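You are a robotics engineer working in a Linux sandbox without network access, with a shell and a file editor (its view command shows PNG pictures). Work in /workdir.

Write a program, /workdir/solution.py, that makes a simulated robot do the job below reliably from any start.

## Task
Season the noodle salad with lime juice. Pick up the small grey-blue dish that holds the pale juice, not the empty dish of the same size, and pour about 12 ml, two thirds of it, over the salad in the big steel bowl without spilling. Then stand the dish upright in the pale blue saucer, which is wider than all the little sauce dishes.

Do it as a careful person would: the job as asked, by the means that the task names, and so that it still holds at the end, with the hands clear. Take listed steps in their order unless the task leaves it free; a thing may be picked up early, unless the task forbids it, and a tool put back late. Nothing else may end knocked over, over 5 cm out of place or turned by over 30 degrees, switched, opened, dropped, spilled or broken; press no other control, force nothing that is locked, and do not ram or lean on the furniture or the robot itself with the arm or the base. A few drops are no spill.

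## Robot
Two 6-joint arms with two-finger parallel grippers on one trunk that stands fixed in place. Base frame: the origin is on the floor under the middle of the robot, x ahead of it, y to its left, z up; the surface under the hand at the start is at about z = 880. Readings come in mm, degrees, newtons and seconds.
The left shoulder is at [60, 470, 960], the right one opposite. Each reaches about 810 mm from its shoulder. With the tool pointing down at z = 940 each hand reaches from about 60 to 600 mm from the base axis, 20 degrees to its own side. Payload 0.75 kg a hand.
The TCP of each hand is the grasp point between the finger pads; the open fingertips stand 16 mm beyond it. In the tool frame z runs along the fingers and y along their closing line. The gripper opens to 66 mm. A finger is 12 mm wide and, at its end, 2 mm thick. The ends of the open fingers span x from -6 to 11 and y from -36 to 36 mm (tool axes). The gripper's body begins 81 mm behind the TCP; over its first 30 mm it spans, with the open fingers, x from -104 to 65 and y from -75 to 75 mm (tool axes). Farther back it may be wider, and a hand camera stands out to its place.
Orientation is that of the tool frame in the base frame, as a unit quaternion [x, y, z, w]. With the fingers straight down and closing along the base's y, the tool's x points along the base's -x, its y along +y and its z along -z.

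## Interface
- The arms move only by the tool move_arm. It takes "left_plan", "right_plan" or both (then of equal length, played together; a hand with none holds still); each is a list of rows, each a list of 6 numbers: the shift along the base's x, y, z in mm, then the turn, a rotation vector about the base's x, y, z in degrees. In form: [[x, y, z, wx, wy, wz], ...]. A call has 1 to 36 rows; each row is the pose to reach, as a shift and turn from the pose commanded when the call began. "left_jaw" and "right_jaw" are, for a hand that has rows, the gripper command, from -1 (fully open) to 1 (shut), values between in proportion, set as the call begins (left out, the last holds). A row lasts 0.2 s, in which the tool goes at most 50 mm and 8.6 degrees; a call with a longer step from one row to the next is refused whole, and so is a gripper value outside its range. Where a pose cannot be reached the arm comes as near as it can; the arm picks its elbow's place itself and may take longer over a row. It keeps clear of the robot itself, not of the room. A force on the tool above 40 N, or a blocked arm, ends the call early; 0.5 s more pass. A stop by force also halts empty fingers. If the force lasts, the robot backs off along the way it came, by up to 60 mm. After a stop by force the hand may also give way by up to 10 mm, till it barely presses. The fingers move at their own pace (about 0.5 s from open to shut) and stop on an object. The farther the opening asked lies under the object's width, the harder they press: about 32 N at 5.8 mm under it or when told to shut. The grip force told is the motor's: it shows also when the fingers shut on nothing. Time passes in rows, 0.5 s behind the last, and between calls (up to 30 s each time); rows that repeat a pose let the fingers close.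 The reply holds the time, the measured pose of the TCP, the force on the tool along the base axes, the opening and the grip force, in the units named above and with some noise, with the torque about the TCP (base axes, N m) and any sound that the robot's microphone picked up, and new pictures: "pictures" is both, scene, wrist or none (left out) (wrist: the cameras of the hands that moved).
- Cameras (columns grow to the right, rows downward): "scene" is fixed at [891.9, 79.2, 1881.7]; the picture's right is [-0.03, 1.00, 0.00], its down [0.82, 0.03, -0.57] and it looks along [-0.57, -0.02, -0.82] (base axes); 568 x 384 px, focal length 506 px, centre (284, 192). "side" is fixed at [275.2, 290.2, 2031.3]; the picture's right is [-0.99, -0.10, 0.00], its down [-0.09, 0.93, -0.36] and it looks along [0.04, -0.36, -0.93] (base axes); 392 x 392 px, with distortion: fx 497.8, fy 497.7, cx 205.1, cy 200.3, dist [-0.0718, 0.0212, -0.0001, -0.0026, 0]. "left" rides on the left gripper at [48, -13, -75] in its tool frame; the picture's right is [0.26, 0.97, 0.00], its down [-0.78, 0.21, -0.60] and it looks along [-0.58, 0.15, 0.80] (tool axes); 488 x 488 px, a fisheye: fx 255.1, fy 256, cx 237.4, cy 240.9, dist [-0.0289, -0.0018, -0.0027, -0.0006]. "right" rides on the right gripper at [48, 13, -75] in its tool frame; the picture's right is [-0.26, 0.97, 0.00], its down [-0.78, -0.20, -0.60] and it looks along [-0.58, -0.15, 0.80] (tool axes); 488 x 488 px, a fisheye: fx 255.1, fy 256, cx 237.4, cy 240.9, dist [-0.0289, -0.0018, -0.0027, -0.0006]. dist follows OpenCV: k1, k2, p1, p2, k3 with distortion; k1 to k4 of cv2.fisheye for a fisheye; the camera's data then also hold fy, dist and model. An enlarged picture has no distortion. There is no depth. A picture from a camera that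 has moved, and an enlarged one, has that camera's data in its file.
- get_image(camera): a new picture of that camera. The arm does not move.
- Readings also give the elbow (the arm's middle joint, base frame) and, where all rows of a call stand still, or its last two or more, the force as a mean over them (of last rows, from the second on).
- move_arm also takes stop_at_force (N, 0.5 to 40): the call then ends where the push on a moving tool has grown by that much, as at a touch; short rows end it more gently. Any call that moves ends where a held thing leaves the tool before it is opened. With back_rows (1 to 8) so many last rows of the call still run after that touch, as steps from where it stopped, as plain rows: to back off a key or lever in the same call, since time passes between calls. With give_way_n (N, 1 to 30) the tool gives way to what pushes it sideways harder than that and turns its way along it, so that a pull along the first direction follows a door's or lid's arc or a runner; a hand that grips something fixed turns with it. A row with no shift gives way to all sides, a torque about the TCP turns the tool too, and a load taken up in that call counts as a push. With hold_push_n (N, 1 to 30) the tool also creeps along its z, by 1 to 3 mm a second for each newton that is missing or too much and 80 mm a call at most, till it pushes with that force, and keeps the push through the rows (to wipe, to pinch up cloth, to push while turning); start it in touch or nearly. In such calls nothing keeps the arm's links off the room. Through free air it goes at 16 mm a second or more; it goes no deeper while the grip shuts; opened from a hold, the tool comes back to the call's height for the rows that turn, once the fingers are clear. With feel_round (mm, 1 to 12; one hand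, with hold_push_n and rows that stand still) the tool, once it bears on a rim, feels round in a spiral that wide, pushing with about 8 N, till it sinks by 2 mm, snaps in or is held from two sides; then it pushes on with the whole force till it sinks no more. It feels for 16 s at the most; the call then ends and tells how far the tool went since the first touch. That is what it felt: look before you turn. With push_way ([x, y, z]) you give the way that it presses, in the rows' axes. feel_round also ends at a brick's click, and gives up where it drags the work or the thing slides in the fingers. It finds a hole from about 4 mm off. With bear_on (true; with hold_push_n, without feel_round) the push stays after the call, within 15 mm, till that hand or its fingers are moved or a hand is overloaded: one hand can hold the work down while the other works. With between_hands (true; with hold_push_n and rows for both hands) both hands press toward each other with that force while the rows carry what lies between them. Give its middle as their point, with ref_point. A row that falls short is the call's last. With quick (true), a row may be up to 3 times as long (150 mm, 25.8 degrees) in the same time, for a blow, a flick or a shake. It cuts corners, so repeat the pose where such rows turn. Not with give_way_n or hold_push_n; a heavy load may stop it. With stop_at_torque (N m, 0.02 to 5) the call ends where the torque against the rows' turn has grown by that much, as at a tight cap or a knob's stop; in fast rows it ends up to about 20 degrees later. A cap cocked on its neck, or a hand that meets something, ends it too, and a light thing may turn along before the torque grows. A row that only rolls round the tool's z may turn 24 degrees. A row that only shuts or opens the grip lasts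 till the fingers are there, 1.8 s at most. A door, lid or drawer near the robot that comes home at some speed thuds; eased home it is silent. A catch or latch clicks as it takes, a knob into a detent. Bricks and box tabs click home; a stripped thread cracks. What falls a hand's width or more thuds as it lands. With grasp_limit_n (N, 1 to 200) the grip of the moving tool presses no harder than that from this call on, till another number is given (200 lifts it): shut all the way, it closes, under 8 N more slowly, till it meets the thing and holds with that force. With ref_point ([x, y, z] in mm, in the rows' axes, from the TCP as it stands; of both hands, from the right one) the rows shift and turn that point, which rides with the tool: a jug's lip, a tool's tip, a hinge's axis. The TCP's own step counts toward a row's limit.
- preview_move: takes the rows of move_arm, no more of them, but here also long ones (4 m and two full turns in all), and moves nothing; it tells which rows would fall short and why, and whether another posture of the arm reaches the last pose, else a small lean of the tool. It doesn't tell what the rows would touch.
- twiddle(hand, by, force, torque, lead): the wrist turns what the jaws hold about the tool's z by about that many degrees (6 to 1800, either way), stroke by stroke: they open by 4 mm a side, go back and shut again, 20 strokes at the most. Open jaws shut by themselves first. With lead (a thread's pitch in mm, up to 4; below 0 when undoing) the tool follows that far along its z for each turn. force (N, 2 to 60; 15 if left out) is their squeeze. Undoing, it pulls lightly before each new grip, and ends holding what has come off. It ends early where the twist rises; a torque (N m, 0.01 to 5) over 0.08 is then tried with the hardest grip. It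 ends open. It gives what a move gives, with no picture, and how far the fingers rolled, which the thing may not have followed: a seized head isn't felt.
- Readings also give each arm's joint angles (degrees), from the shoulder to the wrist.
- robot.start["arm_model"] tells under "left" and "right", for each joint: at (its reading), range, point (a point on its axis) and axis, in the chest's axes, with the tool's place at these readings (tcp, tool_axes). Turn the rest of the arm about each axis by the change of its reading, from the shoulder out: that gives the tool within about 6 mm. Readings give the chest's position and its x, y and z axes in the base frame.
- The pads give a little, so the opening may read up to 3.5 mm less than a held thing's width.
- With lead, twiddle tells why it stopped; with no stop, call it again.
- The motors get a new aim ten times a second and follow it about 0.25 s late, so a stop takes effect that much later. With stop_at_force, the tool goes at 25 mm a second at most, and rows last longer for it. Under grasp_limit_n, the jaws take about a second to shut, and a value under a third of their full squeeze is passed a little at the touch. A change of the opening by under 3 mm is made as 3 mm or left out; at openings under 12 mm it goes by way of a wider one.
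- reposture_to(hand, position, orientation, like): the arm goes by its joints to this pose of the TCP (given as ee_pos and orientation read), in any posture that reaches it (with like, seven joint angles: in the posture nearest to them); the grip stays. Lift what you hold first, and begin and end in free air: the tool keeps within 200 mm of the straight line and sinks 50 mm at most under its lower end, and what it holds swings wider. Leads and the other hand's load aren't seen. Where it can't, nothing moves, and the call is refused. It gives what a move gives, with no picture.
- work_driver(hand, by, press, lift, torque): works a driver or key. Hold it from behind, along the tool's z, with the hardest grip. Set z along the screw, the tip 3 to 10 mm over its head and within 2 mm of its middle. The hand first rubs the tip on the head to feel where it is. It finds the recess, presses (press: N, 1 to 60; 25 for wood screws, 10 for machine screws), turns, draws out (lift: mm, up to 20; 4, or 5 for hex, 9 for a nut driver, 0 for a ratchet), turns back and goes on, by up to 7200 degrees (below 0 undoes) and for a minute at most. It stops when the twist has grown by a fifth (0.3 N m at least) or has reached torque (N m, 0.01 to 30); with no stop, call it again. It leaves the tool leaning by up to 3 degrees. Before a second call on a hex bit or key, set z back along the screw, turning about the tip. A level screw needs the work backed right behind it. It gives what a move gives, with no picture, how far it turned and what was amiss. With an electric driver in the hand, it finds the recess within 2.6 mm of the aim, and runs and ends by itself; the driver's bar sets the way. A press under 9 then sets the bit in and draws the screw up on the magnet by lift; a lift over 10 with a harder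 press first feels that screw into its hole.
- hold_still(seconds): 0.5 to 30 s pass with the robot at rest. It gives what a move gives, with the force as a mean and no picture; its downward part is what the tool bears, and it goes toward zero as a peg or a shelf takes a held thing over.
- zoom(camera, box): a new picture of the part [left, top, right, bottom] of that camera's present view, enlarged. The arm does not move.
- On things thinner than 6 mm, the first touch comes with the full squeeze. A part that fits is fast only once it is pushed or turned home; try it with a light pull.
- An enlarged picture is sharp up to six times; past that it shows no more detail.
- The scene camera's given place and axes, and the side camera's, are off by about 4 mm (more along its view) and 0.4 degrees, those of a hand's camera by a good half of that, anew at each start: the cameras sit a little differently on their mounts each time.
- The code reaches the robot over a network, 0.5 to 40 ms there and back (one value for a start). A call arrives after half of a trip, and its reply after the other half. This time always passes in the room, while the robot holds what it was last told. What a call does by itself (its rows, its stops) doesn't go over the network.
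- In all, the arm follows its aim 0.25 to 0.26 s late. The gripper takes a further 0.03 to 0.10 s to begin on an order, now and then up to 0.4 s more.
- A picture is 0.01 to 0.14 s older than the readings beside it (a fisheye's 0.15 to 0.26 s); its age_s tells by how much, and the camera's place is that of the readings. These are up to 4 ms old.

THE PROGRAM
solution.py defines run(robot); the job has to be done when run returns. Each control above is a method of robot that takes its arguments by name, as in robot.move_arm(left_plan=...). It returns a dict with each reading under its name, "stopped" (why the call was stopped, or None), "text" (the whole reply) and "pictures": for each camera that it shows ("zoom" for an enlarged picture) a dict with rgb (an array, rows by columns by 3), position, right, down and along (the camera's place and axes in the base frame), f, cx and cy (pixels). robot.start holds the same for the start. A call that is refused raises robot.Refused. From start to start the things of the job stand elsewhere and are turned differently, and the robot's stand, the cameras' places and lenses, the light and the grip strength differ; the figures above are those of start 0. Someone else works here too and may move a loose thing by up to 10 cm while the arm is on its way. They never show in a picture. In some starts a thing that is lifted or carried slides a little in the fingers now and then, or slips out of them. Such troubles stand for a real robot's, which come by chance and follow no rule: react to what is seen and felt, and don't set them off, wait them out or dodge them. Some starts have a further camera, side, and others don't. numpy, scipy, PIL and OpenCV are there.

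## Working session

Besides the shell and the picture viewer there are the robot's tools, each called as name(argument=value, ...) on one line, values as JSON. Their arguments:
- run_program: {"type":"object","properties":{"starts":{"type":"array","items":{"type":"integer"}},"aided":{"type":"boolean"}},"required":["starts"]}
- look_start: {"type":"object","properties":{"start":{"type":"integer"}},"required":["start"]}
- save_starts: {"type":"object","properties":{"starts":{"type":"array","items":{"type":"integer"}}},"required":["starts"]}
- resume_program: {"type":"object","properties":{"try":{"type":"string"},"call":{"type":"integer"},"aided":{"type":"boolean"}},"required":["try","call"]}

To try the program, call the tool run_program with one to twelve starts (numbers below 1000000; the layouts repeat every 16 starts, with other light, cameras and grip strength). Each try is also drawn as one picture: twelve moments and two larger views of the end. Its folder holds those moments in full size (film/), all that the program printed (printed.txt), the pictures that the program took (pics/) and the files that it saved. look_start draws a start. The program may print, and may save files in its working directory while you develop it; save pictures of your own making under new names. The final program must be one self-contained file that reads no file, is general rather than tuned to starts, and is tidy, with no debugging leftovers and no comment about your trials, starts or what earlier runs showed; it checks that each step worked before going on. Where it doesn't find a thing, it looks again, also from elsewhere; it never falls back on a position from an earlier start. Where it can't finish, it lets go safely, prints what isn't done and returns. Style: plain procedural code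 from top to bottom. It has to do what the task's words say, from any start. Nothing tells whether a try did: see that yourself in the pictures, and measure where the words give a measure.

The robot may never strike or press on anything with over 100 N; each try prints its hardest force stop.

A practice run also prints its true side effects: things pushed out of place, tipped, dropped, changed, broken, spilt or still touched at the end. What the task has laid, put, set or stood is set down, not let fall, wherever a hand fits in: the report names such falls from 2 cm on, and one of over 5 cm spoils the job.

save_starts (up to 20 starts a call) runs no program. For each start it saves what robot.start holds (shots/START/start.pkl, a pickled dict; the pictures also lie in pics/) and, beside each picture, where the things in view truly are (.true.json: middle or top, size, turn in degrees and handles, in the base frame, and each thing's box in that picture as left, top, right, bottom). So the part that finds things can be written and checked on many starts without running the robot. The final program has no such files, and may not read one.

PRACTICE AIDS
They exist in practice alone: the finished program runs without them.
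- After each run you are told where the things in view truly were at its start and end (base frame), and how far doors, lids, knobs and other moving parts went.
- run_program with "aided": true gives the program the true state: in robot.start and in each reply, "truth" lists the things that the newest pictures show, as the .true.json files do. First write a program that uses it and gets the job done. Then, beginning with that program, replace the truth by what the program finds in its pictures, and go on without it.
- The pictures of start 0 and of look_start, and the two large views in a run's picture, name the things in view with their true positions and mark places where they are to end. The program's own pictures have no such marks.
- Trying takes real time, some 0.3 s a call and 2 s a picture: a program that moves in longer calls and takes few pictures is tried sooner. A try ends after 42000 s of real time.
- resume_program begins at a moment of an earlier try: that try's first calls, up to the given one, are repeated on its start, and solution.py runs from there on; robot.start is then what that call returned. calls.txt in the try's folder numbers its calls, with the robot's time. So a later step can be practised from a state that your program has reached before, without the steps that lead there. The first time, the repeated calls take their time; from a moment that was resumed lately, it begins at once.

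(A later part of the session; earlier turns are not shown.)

View /workdir/dev/m.png

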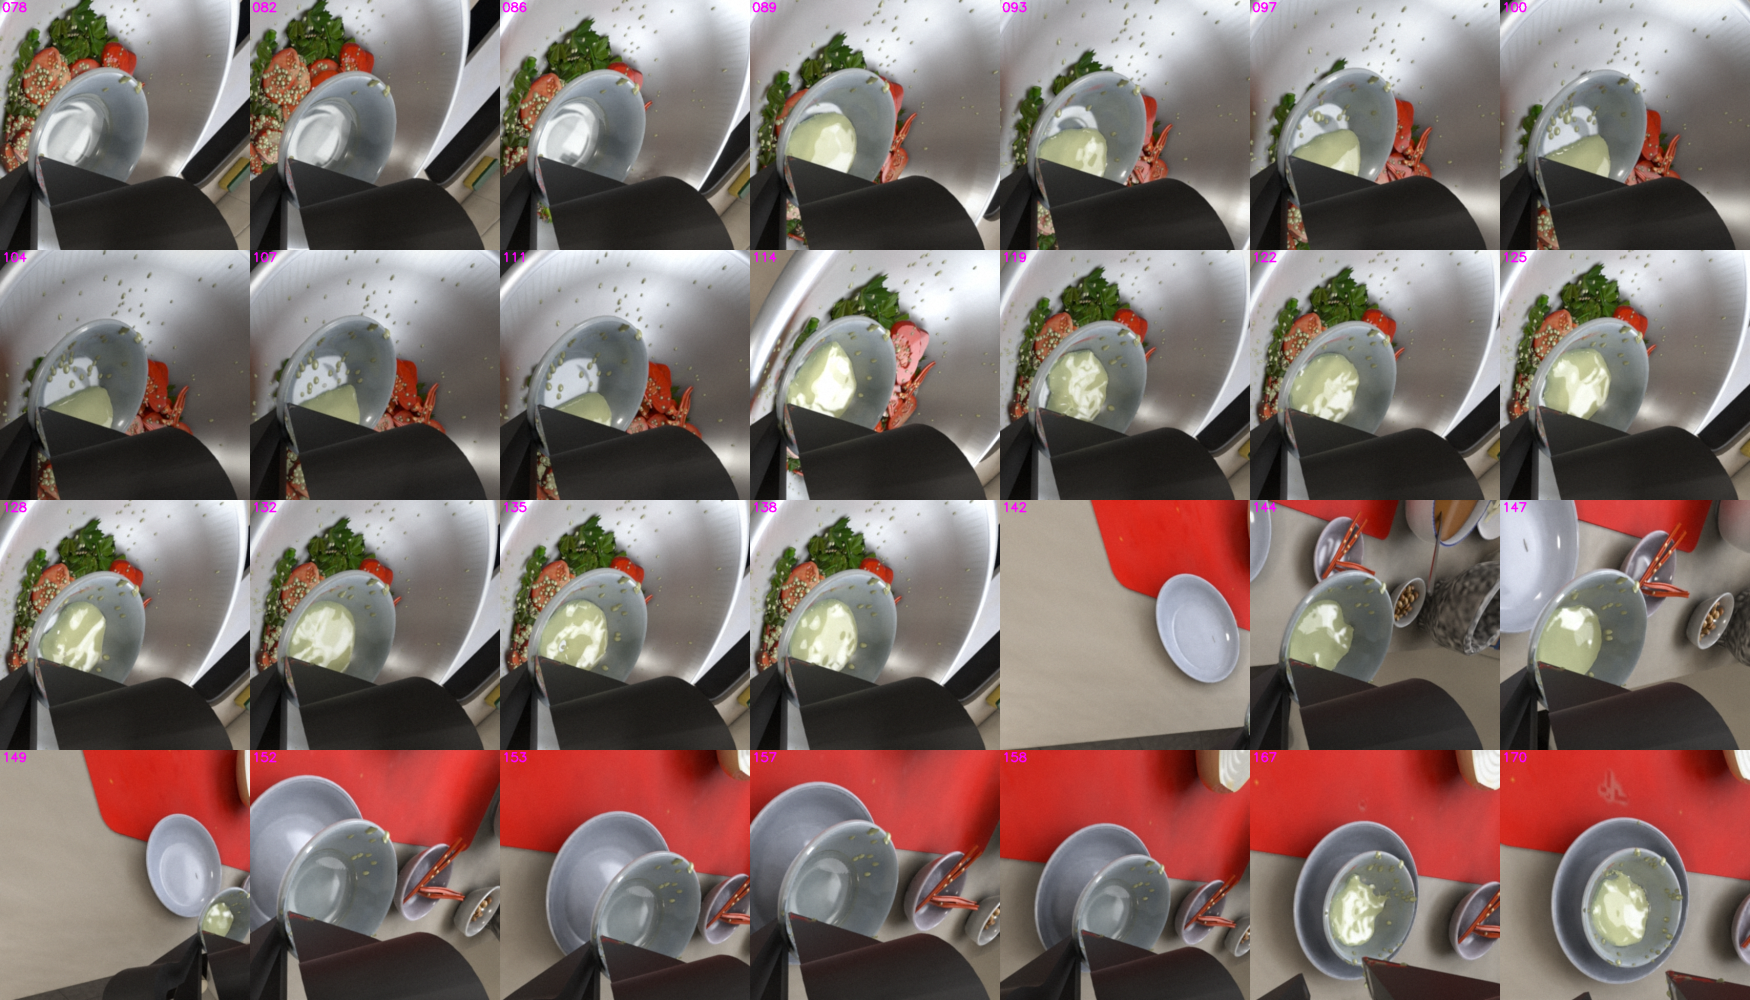

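```bash
cd /workdir && cmp solution.py dev/final_032.py && echo same && wc -l solution.py
```

```text
same
992 solution.py
```

```bash
cd /workdir && sed -n 1,420p solution.py
```

```text
"""Pour two thirds of the lime juice over the salad and stand the dish in the saucer.

Lengths are in mm, angles in degrees, volumes in ml. The right arm does the job. Its readings
are some degrees off, so each thing is measured with the wrist camera just before it is needed.
"""
import cv2
import numpy as np
from scipy.ndimage import gaussian_filter, map_coordinates, maximum_filter
from scipy.optimize import least_squares
from scipy.spatial.transform import Rotation as Rot

UP = np.array([0.0, 0.0, 1.0])
DOWN = Rot.from_quat([0, 1, 0, 0])
COUNTER = 880.0
ROUND = np.linspace(0, 2 * np.pi, 120, endpoint=False)

# Rims: radius of the lip's middle, its half thickness, its height, and the wall's lean.
DISH = {"radius": 31.8, "lip": 1.4, "height": 25.7, "flare": 28}
SAUCER = {"radius": 45.6, "lip": 1.4, "height": 20.0, "flare": 45}
BOWL = {"radius": 137.0, "lip": 2.0, "height": 96.0, "flare": 40}

# The dish's inner face: depth under the rim at each radius.
INSIDE_RADIUS = [0, 19, 21.2, 23.1, 26.7, 30.2]
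INSIDE_DEPTH = [19.6, 19.4, 18.4, 15.4, 7.7, 0]

# Front inner corner of an open fingertip and the middle line of the fingers, in tool axes.
TIP = np.array([7.5, 33.1, 16.0])
FINGER_X = 2.5

# The pinch on the dish's wall: its lean and depth, the forces it shuts by, and the depths needed to go on.
WALL_LEAN = 25
PINCH_DEPTH = 17.2
TO_WALL = np.array([0.0, -1.0, 0.0])
HELD_AXIS = np.array([0.0, 0.44, -0.898])
GRIP = (3, 7, 15, 200)
DEPTH_AT_LIFT = 15.5
DEPTH_AT_BOWL = 11.5
REGRIPS = 8

# How far the foot of the pouring dish is under the bowl's rim, and how high the juice stands over its lip.
POUR_DEPTH = 27
MENISCUS = 1.6

# The share of the juice that runs out for each degree of tilt, and the part of its volume a tipped pool reads as.
SHARE_PER_DEGREE = 0.034
TIPPED_READING = 0.6

# Shares of the juice to stay in the dish.
KEEP = 0.38
KEEP_AT_LEAST = 0.2
KEEP_AT_MOST = 0.45

# Height of the dish's rim over the saucer's when it stands in it, and places to look from.
REST = 9.7
LOOKOUTS = [(330, -280), (330, -80), (400, 100), (520, -120), (520, -300)]

# Where the six joints stand in the readings, and the angle each trails its aim by.
JOINTS = [0, 1, 3, 4, 5, 6]
FRICTION = np.array([0.15, 0.85, 0.35, 0.2, 0.25, 0.2])


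class Trouble(Exception):
    """A step that cannot be finished."""


class Setback(Trouble):
    """A step that failed, but can be tried again with a fresh grip."""


# ---------------------------------------------------------------- geometry

def unit(v):
    v = np.asarray(v, float)
    return v / np.linalg.norm(v, axis=-1, keepdims=True)


def level(v, up=UP):
    """The direction of v within the plane square to up."""
    return unit(v - up * (v @ up))


def angle(a, b):
    return np.degrees(np.arccos(np.clip(unit(a) @ unit(b), -1, 1)))


def turn(axis, degrees):
    return Rot.from_rotvec(unit(axis) * np.radians(degrees))


def frame(up, ahead):
    ahead = level(ahead, up)
    return Rot.from_matrix(np.c_[ahead, np.cross(up, ahead), up])


def across(n):
    """Two unit vectors square to n and to each other."""
    u = unit(np.cross(n, np.eye(3)[np.argmin(np.abs(n[:2]))]))
    return u, np.cross(n, u)


def spokes(n):
    u, v = across(n)
    return np.cos(ROUND)[:, None] * u + np.sin(ROUND)[:, None] * v


def pose(reading):
    return np.array(reading["right_ee_pos"], float), Rot.from_quat(reading["right_orientation"])


def pose_gap(p, R, p0, R0):
    return np.r_[p - p0, np.degrees((R * R0.inv()).as_rotvec())]


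# ---------------------------------------------------------------- motion

def forward(model, q):
    """Tool position, orientation and Jacobian (per degree) at joint angles q."""
    spin, shift, axes = np.eye(3), np.zeros(3), []
    for reading, j in zip(q, JOINTS):
        axis, point = unit(model["axis"][j]), np.array(model["point"][j], float)
        axes.append((spin @ axis, spin @ point + shift))
        step = cv2.Rodrigues(axis * np.radians(reading - model["at"][j]))[0]
        spin, shift = spin @ step, spin @ (point - step @ point) + shift
    tcp = spin @ model["tcp"] + shift
    a, o = np.array(axes).transpose(1, 0, 2)
    jacobian = np.hstack([np.radians(np.cross(a, tcp - o)), a]).T
    return tcp + model["chest"], Rot.from_matrix(spin @ np.array(model["tool_axes"]).T), jacobian


def inverse(model, p, R, q):
    """Joint angles near q for a tool pose, and whether they reach it."""
    for _ in range(40):
        p0, R0, jacobian = forward(model, q)
        gap = pose_gap(p, R, p0, R0)
        if np.abs(gap).max() < 0.01:
            break
        step = np.linalg.solve(jacobian.T @ jacobian + 0.003 * np.eye(6), jacobian.T @ gap)
        q = q + step / max(1, np.abs(step).max() / 15)
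    low, high = np.array(model["range"])[JOINTS].T
    return q, np.abs(gap).max() < 0.5 and bool(np.all((q > low + 3) & (q < high - 3)))


def joints(arm):
    readings = np.array(arm["now"]["right_joint angles"], float)[JOINTS]
    return inverse(arm["model"], *pose(arm["now"]), readings)[0]


def new_arm(robot):
    start = robot.start
    model = dict(start["arm_model"]["right"], chest=np.array(start["chest position"], float))
    return {"robot": robot, "model": model, "now": start, "aim": pose(start), "sag": np.zeros(6),
            "shoulder": model["chest"] + model["point"][1], "camera_shift": np.zeros(3),
            "skew": Rot.identity(), "dish": None, "width": None, "home": None, "juice": None, "full": None,
            "poured": False, "regrips": 0, "last seen": {}}


def hand(arm):
    """The tool's pose, with its orientation corrected by what was last seen to stand level."""
    p, R = pose(arm["now"])
    return p, arm["skew"] * R


def reachable(arm, p, R):
    """Whether a pose is within reach, with some room to spare."""
    return all(inverse(arm["model"], p + extra * unit(p - arm["shoulder"]), arm["skew"].inv() * R, joints(arm))[1]
               for extra in (0, 25))


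def follow(arm, path, hold, **options):
    """Run through tool poses, one a row, leading each joint by its friction and its sag."""
    model = arm["model"]
    q = first = mark = joints(arm)
    lead = inverse(model, *arm["aim"], q)[0] - q
    rows, way = [], np.zeros(6)
    for p, R in path + path[-1:] * hold:
        q, reached = inverse(model, p, R, q)
        if not reached:
            raise Setback("a pose is out of the arm's reach")
        moved = np.abs(q - mark) > 0.06
        way, mark = np.where(moved, np.sign(q - mark), way), np.where(moved, q, mark)
        wanted = np.where(way != 0, arm["sag"] + way * FRICTION, lead)
        lead = lead + np.clip(wanted - lead, -0.7 * FRICTION, 0.7 * FRICTION)
        rows.append(pose_gap(*forward(model, q + lead)[:2], *arm["aim"]))
    arm["now"] = arm["robot"].move_arm(right_plan=np.array(rows).tolist(), **options)
    if arm["now"]["stopped"]:
        arm["aim"] = pose(arm["now"])
        return
    arm["aim"] = forward(model, q + lead)[:2]
    real = joints(arm)
    lag = q + lead - real
    sag = np.where(way * (real - first) > 0.15, 0.2 * arm["sag"] + 0.8 * (lag - way * FRICTION), arm["sag"])
    arm["sag"] = np.clip(np.clip(sag, lag - FRICTION, lag + FRICTION), -3, 3)


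def move(arm, p, R, speed=150, spin=30, point=np.zeros(3), hold=2, **options):
    """Ease to a pose, the given tool point going straight; speeds are peaks. False if stopped."""
    (p0, R0), R = pose(arm["now"]), arm["skew"].inv() * R
    swing = (R * R0.inv()).as_rotvec()
    begin, end = p0 + R0.apply(point), p + R.apply(point)
    seconds = 1.6 * max(np.linalg.norm(end - begin) / speed, np.degrees(np.linalg.norm(swing)) / spin)
    rows = max(3, int(np.ceil(seconds / 0.2)))
    parts = int(np.ceil(rows / (36 - hold)))
    rows = int(np.ceil(rows / parts))
    ease = 0.5 - 0.5 * np.cos(np.pi * np.arange(1, rows + 1) / rows)
    for part in range(parts):
        path = []
        for s in (part + ease) / parts:
            Rs = Rot.from_rotvec(swing * s) * R0
            path.append((begin + s * (end - begin) - Rs.apply(point), Rs))
        follow(arm, path, hold, **options)
        if arm["now"]["stopped"]:
            break
    return not arm["now"]["stopped"]


def settle(arm, p, R, within, **options):
    """Move to a pose and correct until the reading is near it. False if stopped."""
    for _ in range(4):
        if not move(arm, p, R, **options):
            return False
        if np.linalg.norm(pose(arm["now"])[0] - p) < within:
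            break
    return True


def set_jaws(arm, opening, rows=3, **options):
    """Ask for an opening of the fingers with the arm at rest, and return the opening read."""
    arm["now"] = arm["robot"].move_arm(right_plan=[[0] * 6] * rows, right_jaw=1 - opening / 33, **options)
    if arm["now"]["stopped"]:
        arm["aim"] = pose(arm["now"])
    return arm["now"]["right_grip_width"]


# ---------------------------------------------------------------- cameras

def project(cam, points):
    local = (np.atleast_2d(points) - cam["position"]) @ np.array([cam["right"], cam["down"], cam["along"]]).T
    x, y, z = local.T
    if cam.get("model") == "fisheye":
        r = np.hypot(x, y) + 1e-9
        t = np.arctan2(r, z)
        gain = t * np.polyval([*cam["dist"][::-1], 1], t * t) / r
        x, y = x * gain, y * gain
    else:
        x, y = x / np.maximum(z, 1), y / np.maximum(z, 1)
        if cam.get("dist") is not None:
            k1, k2, p1, p2, k3 = cam["dist"]
            r2 = np.minimum(x * x + y * y, 1.5)
            gain = np.polyval([k3, k2, k1, 1], r2)
            x, y = (x * gain + 2 * p1 * x * y + p2 * (r2 + 2 * x * x),
                    y * gain + 2 * p2 * x * y + p1 * (r2 + 2 * y * y))
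    return np.c_[cam["cx"] + cam["f"] * x, cam["cy"] + cam.get("fy", cam["f"]) * y]


def sample(image, uv):
    return map_coordinates(image, [uv[..., 1], uv[..., 0]], order=1, mode="nearest")


def placed(arm, cam, name):
    """A picture's data, with the wrist camera's place corrected."""
    cam = dict(cam, name=name, position=np.array(cam["position"], float))
    if name == "right":
        p, R = hand(arm)
        cam["position"] = p + arm["skew"].apply(cam["position"] - p) + R.apply(arm["camera_shift"])
        cam.update({key: arm["skew"].apply(cam[key]) for key in ("right", "down", "along")})
    return cam


def look(arm, name="right"):
    reply = arm["robot"].get_image(camera=name)
    return placed(arm, reply["pictures"][name], name)


def close_up(arm, cam, centre, radius):
    """An enlarged picture round a point of the camera's present view, or None if it is out of view."""
    height, width = cam["rgb"].shape[:2]
    uv = project(cam, centre + radius * spokes(unit(centre - cam["position"])))
    middle, half = (uv.min(0) + uv.max(0)) / 2, np.ptp(uv, axis=0).max() / 2
    box = np.clip(np.r_[middle - half, middle + half], 0, [width, height] * 2).round().astype(int)
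    if min(box[2:] - box[:2]) < max(half, 8):
        return None
    reply = arm["robot"].zoom(camera=cam["name"], box=box.tolist())
    return placed(arm, reply["pictures"]["zoom"], cam["name"])


def in_tool(arm, cam):
    """The same picture with its camera given in tool axes."""
    p, R = hand(arm)
    axes = {key: R.inv().apply(cam[key]) for key in ("right", "down", "along")}
    return dict(cam, position=R.inv().apply(cam["position"] - p), **axes)


def find_tip(cam, side):
    """Where the front inner corner of an open finger appears on the plane of the tips, and how well."""
    grain = 0.2
    x, y = np.meshgrid(np.arange(-18, 18, grain) + TIP[0], side * (np.arange(-16, 16, grain) + TIP[1]),
                       indexing="ij")
    uv = project(cam, np.c_[x.ravel(), y.ravel(), np.full(x.size, TIP[2])]).reshape(*x.shape, 2)
    patch = sample(cam["rgb"].max(2).astype(np.float32), uv)
    dark, light = np.percentile(patch, [10, 70])
    patch = np.clip((patch - dark) / max(light - dark, 30), 0.2, 0.6)
    a, b = np.meshgrid(np.arange(-30, 16) * grain, np.arange(-15, 31) * grain, indexing="ij")
    corner = 1 - ((b >= 0) & (a <= -0.25 * np.maximum(b - 2, 0))).astype(np.float32)
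    match = cv2.matchTemplate(patch.astype(np.float32), corner, cv2.TM_CCOEFF_NORMED)
    i, j = np.unravel_index(match.argmax(), match.shape)
    return np.array([x[i + 30, j + 15] + grain / 2, y[i + 30, j + 15] - side * grain / 2, TIP[2]]), match[i, j]


def calibrate(arm, cam):
    """Correct the wrist camera's place by the open fingertips. False if they don't stand out."""
    cam = in_tool(arm, cam)
    (a, score_a), (b, score_b) = find_tip(cam, -1), find_tip(cam, 1)
    shift = TIP * [1, 0, 1] - 2 * TIP[1] / (b[1] - a[1]) * ((a + b) / 2 - cam["position"]) - cam["position"]
    if min(score_a, score_b) < 0.9 or abs(a[0] - b[0]) > 2 or np.linalg.norm(shift) > 14:
        return False
    arm["camera_shift"] = arm["camera_shift"] + shift
    return True


# ---------------------------------------------------------------- rims

def tints(cam):
    """Log colour ratios of a picture, and masks of its vivid parts and of what is too dark to use."""
    if "tints" not in cam:
        rgb = cv2.GaussianBlur(cam["rgb"].astype(np.float32), (0, 0), 1.0)
        red, green, blue = np.log(rgb + 6).transpose(2, 0, 1)
        bright = rgb.max(2)
        dark = (bright < 0.36 * np.percentile(bright, 85)).astype(np.uint8)
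        dark[:2] = dark[-2:] = dark[:, :2] = dark[:, -2:] = 1
        cam["tints"] = {"blue": blue - red, "green": green - blue, "light": green,
                        "tomato": (red - green > 0.5).astype(np.float32),
                        "juice": ((green - blue > 0.15) & (np.abs(green - red) < 0.1)).astype(np.float32),
                        "leaf": ((green - blue > 0.5) & (green > red)).astype(np.float32),
                        "dark": cv2.dilate(dark, np.ones((5, 5))).astype(np.float32)}
    return cam["tints"]


def spot(cam, shape, middle, span):
    """Places round middle where a rim of this shape is bluer than the counter, the likeliest first."""
    grain = shape["radius"] / 16
    steps = np.arange(-span - 22 * grain, span + 22 * grain, grain)
    x, y = np.meshgrid(middle[0] + steps, middle[1] + steps, indexing="ij")
    plane = np.dstack([x, y, np.full(x.shape, middle[2])])
    uv = project(cam, plane.reshape(-1, 3)).reshape(*x.shape, 2)
    blue, tomato, leaf, dark = (sample(tints(cam)[name], uv) for name in ("blue", "tomato", "leaf", "dark"))
    plain = np.maximum(dark, tomato) < 0.1
    if not plain.any():
        return []
    blue = np.maximum(blue, np.median(blue[plain]))
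    score = np.zeros(x.shape)
    for spoke in spokes(UP)[::3, :2]:
        inner, outer = (tuple(-np.round(spoke * r).astype(int)) for r in (14.5, 19))
        usable = np.maximum(np.roll(dark, inner, (0, 1)), np.roll(dark, outer, (0, 1))) < 0.1
        fall = np.roll(blue, inner, (0, 1)) - np.roll(blue, outer, (0, 1))
        score += np.tanh(fall / 0.1) * usable / 40
    tomato, leaf = cv2.blur(tomato, (19, 19)), cv2.blur(leaf, (19, 19))
    score += np.minimum(8 * np.minimum(tomato, leaf), 0.6) if shape is BOWL else -3 * (tomato + leaf)
    score[np.maximum(np.abs(x - middle[0]), np.abs(y - middle[1])) > span] = 0
    peaks = (score == maximum_filter(score, 25)) & (score > 0.3)
    return list(plane[peaks][np.argsort(-score[peaks])])


def seek_edges(cam, points, reach, margin, shine):
    """Round a rim, the nearest edges where blue ends or brightness jumps: pixels, normals, px per mm, strength."""
    uv = project(cam, points)
    along = np.roll(uv, -1, 0) - np.roll(uv, 1, 0)
    normal = unit(np.c_[along[:, 1], -along[:, 0]])
    normal *= np.sign(np.sum((uv - uv.mean(0)) * normal))
    side = unit(np.cross(points - cam["position"], np.roll(points, -1, 0) - np.roll(points, 1, 0)))
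    scale = np.abs(np.sum((project(cam, points + side) - uv) * normal, 1)) + 1e-6
    step = max(reach / 24, 0.25 / np.median(scale))
    offsets = np.arange(-32, 33) * step
    grid = uv[:, None] + ((offsets + margin) * scale[:, None])[..., None] * normal[:, None]
    blue, green, light = (7.5 * gaussian_filter(sample(tints(cam)[name], grid), (0.7, 3), (0, 1),
                                                mode=("wrap", "nearest")) for name in ("blue", "green", "light"))
    edge = np.maximum(-blue, 0) + shine * (np.maximum(-light, 0.5 * light) + 4 * np.maximum(-green, 0))
    edge[sample(tints(cam)["dark"], grid) > 0.1] = 0
    if shine:
        edge[sample(tints(cam)["juice"], grid - (1.2 * scale[:, None] * normal)[:, None]) > 0.5] = 0
    best = np.clip((np.minimum(edge, 0.2 + 0.02 * edge) * np.exp(-0.5 * (offsets / reach) ** 2)).argmax(1), 1, 63)
    rows = np.arange(len(points))
    before, peak, after = edge[rows, best - 1], edge[rows, best], edge[rows, best + 1]
    fine = np.clip(0.5 * (before - after) / np.minimum(before - 2 * peak + after, -1e-9), -1, 1)
    found = uv + ((offsets[best] + fine * step) * scale)[:, None] * normal
    return found, normal, scale, np.where((before > 0) & (after > 0), peak, 0)


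def misses(cam, points, edges):
    found, normal, scale, _ = edges
    return np.sum((project(cam, points) - found) * normal, 1) / scale


def fit_rim(cam, shape, centre, axis, reaches, prior=None, shine=0.0):
    """Fit a vessel's rim to a picture: centre, axis, and the share of the rim in view that agrees."""
    (u, v), ring = across(axis), spokes(axis)

    def rim(x):
        n = unit(axis + np.radians(x[3]) * u + np.radians(x[4]) * v)
        return x[:3] + shape["radius"] * unit(ring - np.outer(ring @ n, n)), n

    def costs(x):
        points, n = rim(x)
        known = prior(x[:3], n) if prior else np.r_[0.3 * x[3:], 0.02 * (x[:3] - centre)]
        return np.r_[np.sqrt(trust) * misses(cam, points, edges) / spread, known]

    x = np.r_[centre, 0.0, 0.0]
    for reach in reaches:
        points, n = rim(x)
        edges = seek_edges(cam, points, reach, shape["lip"], shine)
        sight = cam["position"] - points
        clear = np.sum(sight * ring, 1) < np.tan(np.radians(shape["flare"])) * (sight @ n)
        seen = sample(tints(cam)["dark"], project(cam, points)) < 0.1
        weight = np.clip(edges[3] / 0.06, 0, 1) * np.where(clear, 1, 0.15) * seen
        spread = max(reach / 6, 0.15)
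        for slack in (3, 1, 1):
            trust = weight / (1 + (misses(cam, rim(x)[0], edges) / (slack * spread)) ** 2)
            x = least_squares(costs, x, max_nfev=4).x
    points, n = rim(x)
    agree = (np.abs(misses(cam, points, edges)) < 2.5 * spread) & (edges[3] > 0.02)
    return x[:3], n, np.sum(agree & clear & seen) / max(np.sum(clear & seen), 45)
```

```bash
cd /workdir && sed -n 420,720p solution.py
```

```text
    return x[:3], n, np.sum(agree & clear & seen) / max(np.sum(clear & seen), 45)


# ---------------------------------------------------------------- juice

def dish_inside(centre, axis):
    """An even grid of points on the dish's inner face, and the area each covers seen along the axis."""
    grain = 0.35
    x, y = np.meshgrid(*[np.arange(-31, 31, grain)] * 2)
    within = np.hypot(x, y) < INSIDE_RADIUS[-1]
    x, y = x[within], y[within]
    u, v = across(axis)
    depth = np.interp(np.hypot(x, y), INSIDE_RADIUS, INSIDE_DEPTH)
    return centre + np.outer(x, u) + np.outer(y, v) - np.outer(depth, axis), grain ** 2


def volume_under(surface, centre, axis, up):
    points, area = dish_inside(centre, axis)
    return np.maximum(surface - points @ up, 0).sum() * area / (axis @ up) / 1000


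def measure_juice(cam, centre, axis, up):
    """The volume under the juice's edge on the dish's inner face, and how clearly that edge shows."""
    points = dish_inside(centre, axis)[0]
    sight = cam["position"] - points
    at_rim = points + sight * (((centre - points) @ axis) / (sight @ axis))[:, None]
    uv = project(cam, points)
    seen = np.linalg.norm(at_rim - centre, axis=1) < INSIDE_RADIUS[-1] - 1
    seen &= sample(tints(cam)["dark"], uv) < 0.1
    if seen.sum() < 2000:
        return 0.0, 0.0
    heights, green = points[seen] @ up, sample(tints(cam)["green"], uv[seen])
    marks = np.arange(*np.percentile(heights, [2, 98]), 0.1)
    near = np.exp(-0.5 * ((heights - marks[:, None]) / 0.9) ** 2)
    below, above = near * (heights < marks[:, None]), near * (heights >= marks[:, None])
    step = below @ green / (below.sum(1) + 10) - above @ green / (above.sum(1) + 10)
    surface = marks[step.argmax()]
    return volume_under(surface, centre, axis, up), step.max()


def churns(cam, centre, axis):
    """Whether the juice is in motion: it is then cloudy, and hides the dish's floor."""
    points = dish_inside(centre, axis)[0]
    uv, depth = project(cam, points), (centre - points) @ axis
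    green, seen = sample(tints(cam)["green"], uv), sample(tints(cam)["dark"], uv) < 0.1
    floor, wall = green[seen & (depth > 16)], green[seen & (depth < 8)]
    return floor.size > 0 and wall.size > 0 and np.percentile(floor, 70) - np.median(wall) > 0.12


def tilt_for(volume):
    """The tilt at which the dish keeps this much juice."""
    tilts = np.arange(50, 14, -2)
    kept = [volume_under(MENISCUS - INSIDE_RADIUS[-1] * np.sin(np.radians(tilt)), np.zeros(3),
                         turn([0, 1, 0], tilt).apply(UP), UP) for tilt in tilts]
    return np.interp(volume, kept, tilts)


# ---------------------------------------------------------------- finding things

def mask_held(arm, cam):
    """Mark the held dish in a wrist picture as a part not to be used."""
    if arm["dish"]:
        (centre, axis), (p, R) = arm["dish"], hand(arm)
        outline = np.r_[centre + 35 * spokes(axis), centre - DISH["height"] * axis + 25 * spokes(axis)]
        hull = cv2.convexHull(project(cam, p + R.apply(outline)).round().astype(np.int32))
        cv2.fillConvexPoly(tints(cam)["dark"], hull, 1.0)
    return cam


def level_by(arm, centre, axis, trust=1.0):
    """Turn the hand's frame about the tool so that a standing vessel is upright, and return its centre."""
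    righting = Rot.align_vectors([UP], [axis])[0]
    p = hand(arm)[0]
    arm["skew"] = Rot.from_rotvec(trust * righting.as_rotvec()) * arm["skew"]
    return p + righting.apply(centre - p)


def best_of(fits):
    return max(fits, key=lambda fit: fit[2])


def plausible(fit, guess, least):
    centre, axis, share = fit
    return share > least and angle(axis, UP) < 12 and abs(centre[2] - guess[2]) < 32


def shows_salad(cam, rim):
    """Whether both tomato and leaves are seen on the floor of a bowl with its rim there."""
    floor = project(cam, rim - 55 * UP + np.vstack([radius * spokes(UP) for radius in range(40, 110, 10)]))
    return min(sample(tints(cam)[name], floor).mean() for name in ("tomato", "leaf")) > 0.004


def locate_bowl(arm, guess):
    """The middle of the bowl's rim near guess, by the wrist camera, or None."""
    def merit(fit):
        return fit[2] - 0.02 * angle(fit[1], UP) - 0.003 * abs(fit[0][2] - guess[2])

    cam, fits = mask_held(arm, look(arm)), []
    shifts = [[x, y, 0] for x in range(-105, 106, 35) for y in range(-105, 106, 35)]
    for shift in sorted(shifts, key=np.linalg.norm):
        fit = fit_rim(cam, BOWL, guess + shift, UP, (20, 14, 10, 6, 3, 2))
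        if plausible(fit, guess, 0.42) and shows_salad(cam, fit[0]):
            fits.append(fit)
            if merit(fit) > 0.6:
                break
    return level_by(arm, *max(fits, key=merit)[:2]) if fits else None


def locate(arm, shape, guess):
    """The middle of a standing vessel's rim near guess, by the wrist camera, or None. A dish must hold juice."""
    if shape is BOWL:
        return locate_bowl(arm, guess)
    cam = mask_held(arm, look(arm))
    for start in spot(cam, shape, guess, 130)[:3] + [guess]:
        fit = best_of(fit_rim(cam, shape, start, UP, reaches) for reaches in ((6, 4, 3, 2), (12, 8, 5, 3, 2)))
        near = close_up(arm, cam, fit[0], 1.3 * shape["radius"]) if plausible(fit, guess, 0.67) else None
        if near is None:
            continue
        centre, axis, share = fit_rim(mask_held(arm, near), shape, *fit[:2], (3, 1.5, 0.8))
        if shape is DISH:
            arm["juice"], contrast = measure_juice(near, centre, axis, axis)
        if share > 0.6 and (shape is not DISH or contrast > 0.018):
            return level_by(arm, centre, axis)
    return None


def sightings(arm, cams, shape):
    """Likely places of a vessel within the arm's range, the best of each picture first."""
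    middle = np.array([450, -100, COUNTER + shape["height"]])
    ranked = [(rank, place) for cam in cams for rank, place in enumerate(
        c for c in spot(cam, shape, middle, 420) if np.linalg.norm(c - arm["shoulder"]) < 700 + shape["radius"])]
    return [place for rank, place in sorted(ranked, key=lambda pair: pair[0]) if rank < 2]


def look_round(arm):
    return [look(arm, cam["name"]) for cam in arm["overview"]]


def seek(arm, shape, name, view):
    """Find a vessel: go to view(place, attempt) for each likely place till the wrist camera confirms it."""
    tried = []
    places = [arm["last seen"][name]] if name in arm["last seen"] else sightings(arm, arm["overview"], shape)[:1]
    for lookout in [None] + LOOKOUTS:
        if lookout:
            places = sightings(arm, look_round(arm), shape) + [np.r_[lookout, COUNTER + shape["height"]]]
        for place in places:
            attempt = sum(np.linalg.norm(place - other) < 60 for other in tried)
            tried.append(place)
            spot_pose = view(place, attempt) if attempt < 2 else None
            if spot_pose and reachable(arm, *spot_pose):
                travel(arm, *spot_pose)
                found = locate(arm, shape, place)
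                if found is not None:
                    arm["last seen"][name] = found
                    return found
    raise Trouble(f"the {name} was not found")


# ---------------------------------------------------------------- holding the dish

def pinch_pose(centre, side, back=0.0):
    """The tool pose with the fingers astride the dish's wall on one side, drawn back along them."""
    lean = np.radians(WALL_LEAN)
    z, y = -np.cos(lean) * UP - np.sin(lean) * side, np.sin(lean) * UP - np.cos(lean) * side
    R = Rot.from_matrix(np.c_[np.cross(y, z), y, z])
    return centre + (DISH["radius"] - 0.4) * side + R.apply([-FINGER_X, 1.5, PINCH_DEPTH - TIP[2] - back]), R


def carry_pose(arm, centre, side):
    """The tool pose that holds the dish upright with its rim's middle at centre, pinched on that side."""
    held, axis = arm["dish"]
    R = frame(UP, side) * frame(axis, TO_WALL).inv()
    return centre - R.apply(held), R


def held_centre(arm):
    p, R = hand(arm)
    return p + R.apply(arm["dish"][0])


def pinched_wall(centre, axis):
    """The point of the rim between the fingers, in tool axes."""
    return centre + DISH["radius"] * level(TO_WALL, axis)


def pinch_prior(centre, axis):
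    """How far a place of the dish in the hand is from one that the shut fingers allow."""
    x, y, z = pinched_wall(centre, axis)
    return np.array([x - FINGER_X, y + 1.5, z - 1.5, axis[0], axis[1] - HELD_AXIS[1]]) / [0.5, 0.2, 8, 0.015, 0.005]


def feel_hold(arm):
    """Notice by the fingers' opening if the dish has left them."""
    if arm["dish"] and (arm["now"]["right_grip_width"] < 1 or "left the tool" in str(arm["now"]["stopped"])):
        arm["dish"] = None
        raise Setback("the dish slipped out of the fingers")


def pinch_depth(centre, axis):
    """How far the fingertips reach down the dish's wall."""
    return TIP[2] - pinched_wall(centre, axis)[2]


def check_hold(arm):
    """Measure how the dish sits in the fingers; return the picture, a close-up in tool axes, and the fit's share."""
    feel_hold(arm)
    cam = look(arm)
    near = in_tool(arm, close_up(arm, cam, held_centre(arm), 44))
    (centre, axis), width = arm["dish"], arm["now"]["right_grip_width"]
    # The fingers close a little further as the dish slides towards their tips.
    expected = pinch_depth(centre, axis) + 12 * (width - arm["width"])
    fits = [fit_rim(near, DISH, centre + [0, 0, slide], axis, (5, 3, 1.5, 0.8), pinch_prior, 0.4)
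            for slide in (0, 6, 12, -6)]
    centre, axis, share = max(fits, key=lambda fit: fit[2] - 0.01 * abs(pinch_depth(*fit[:2]) - expected))
    if share > 0.45:
        arm["dish"], arm["width"] = (centre, axis), width
    return cam, near, share


def insist_on_hold(arm, depth):
    """Ask for a fresh grip if the dish has slid towards the fingertips, the less readily the more there were."""
    check_hold(arm)
    if pinch_depth(*arm["dish"]) < depth - 0.6 * arm["regrips"] and arm["regrips"] < REGRIPS - 2:
        raise Setback("the dish slid in the fingers")


def travel(arm, p, R, **options):
    """A move through free air, gentle enough for the juice."""
    done = move(arm, p, R, **{"speed": 100 if arm["dish"] else 200, "spin": 22 if arm["dish"] else 35, **options})
    feel_hold(arm)
    if not done:
        raise Setback(f"the arm was stopped: {arm['now']['stopped']}")


def lower_dish(arm, centre, side):
    """Lower the dish its last few millimetres till its rim's middle is at centre."""
    for gap in (6, 3, 0, -2):
        sag = arm["sag"]
        travel(arm, *carry_pose(arm, centre + gap * UP, side), speed=12)
        if (held_centre(arm) - centre)[2] < 1.2:
            break
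    arm["sag"] = sag


def let_go(arm):
    """Open the fingers a little and draw them straight out."""
    set_jaws(arm, 13, 6, grasp_limit_n=5)
    arm["dish"] = None
    p, R = hand(arm)
    move(arm, p + R.apply([0, 0, -25]), R, speed=25)
    move(arm, p + R.apply([0, 0, -80]), R, speed=80, right_jaw=1 - 22 / 33)


def rise(arm):
    """Go straight up till the hand, and the dish if it is held, are clear of everything on the counter."""
    if arm["dish"]:
        centre, side = held_centre(arm), level(hand(arm)[1].apply(level(TO_WALL, arm["dish"][1])))
        if centre[2] < COUNTER + 140:
            travel(arm, *carry_pose(arm, np.r_[centre[:2], COUNTER + 155], side), speed=50)
    else:
        p, R = hand(arm)
        if p[2] < COUNTER + 140:
            move(arm, np.r_[p[:2], COUNTER + 155], R, speed=80)


def free_hand(arm):
    """Stand the dish back where it was picked up if it is still held, and take the hand clear."""
    if arm["dish"]:
        centre, side, skew = arm["home"]
        if np.linalg.norm((held_centre(arm) - centre)[:2]) > 30:
            rise(arm)
            arm["skew"] = skew
            travel(arm, *carry_pose(arm, centre + 125 * UP, side))
            check_hold(arm)
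        for gap in (35, 14):
            if held_centre(arm)[2] > centre[2] + gap:
                travel(arm, *carry_pose(arm, centre + gap * UP, side), speed=2 * gap)
                check_hold(arm)
        lower_dish(arm, centre, side)
        let_go(arm)
    else:
        set_jaws(arm, 22, grasp_limit_n=5)
    rise(arm)


# ---------------------------------------------------------------- picking up

def find_bowl(arm):
    """Roughly where the bowl stands, by the fixed cameras or else from the wrist."""
    places = sightings(arm, arm["overview"], BOWL)
    return places[0] if places else seek(arm, BOWL, "salad bowl", lambda place, attempt: (place + 170 * UP, DOWN))


def calibrate_camera(arm, bowl):
    """Hold the open fingers over bare counter beside the bowl and calibrate the wrist camera by them."""
    for shift in ([20, -235], [-40, -250], [-30, -190], [60, -280]):
        place = np.r_[bowl[:2] + shift, COUNTER + 150]
        if reachable(arm, place, DOWN) and move(arm, place, DOWN, 200, 35, right_jaw=-1):
            if calibrate(arm, look(arm)):
                return
```

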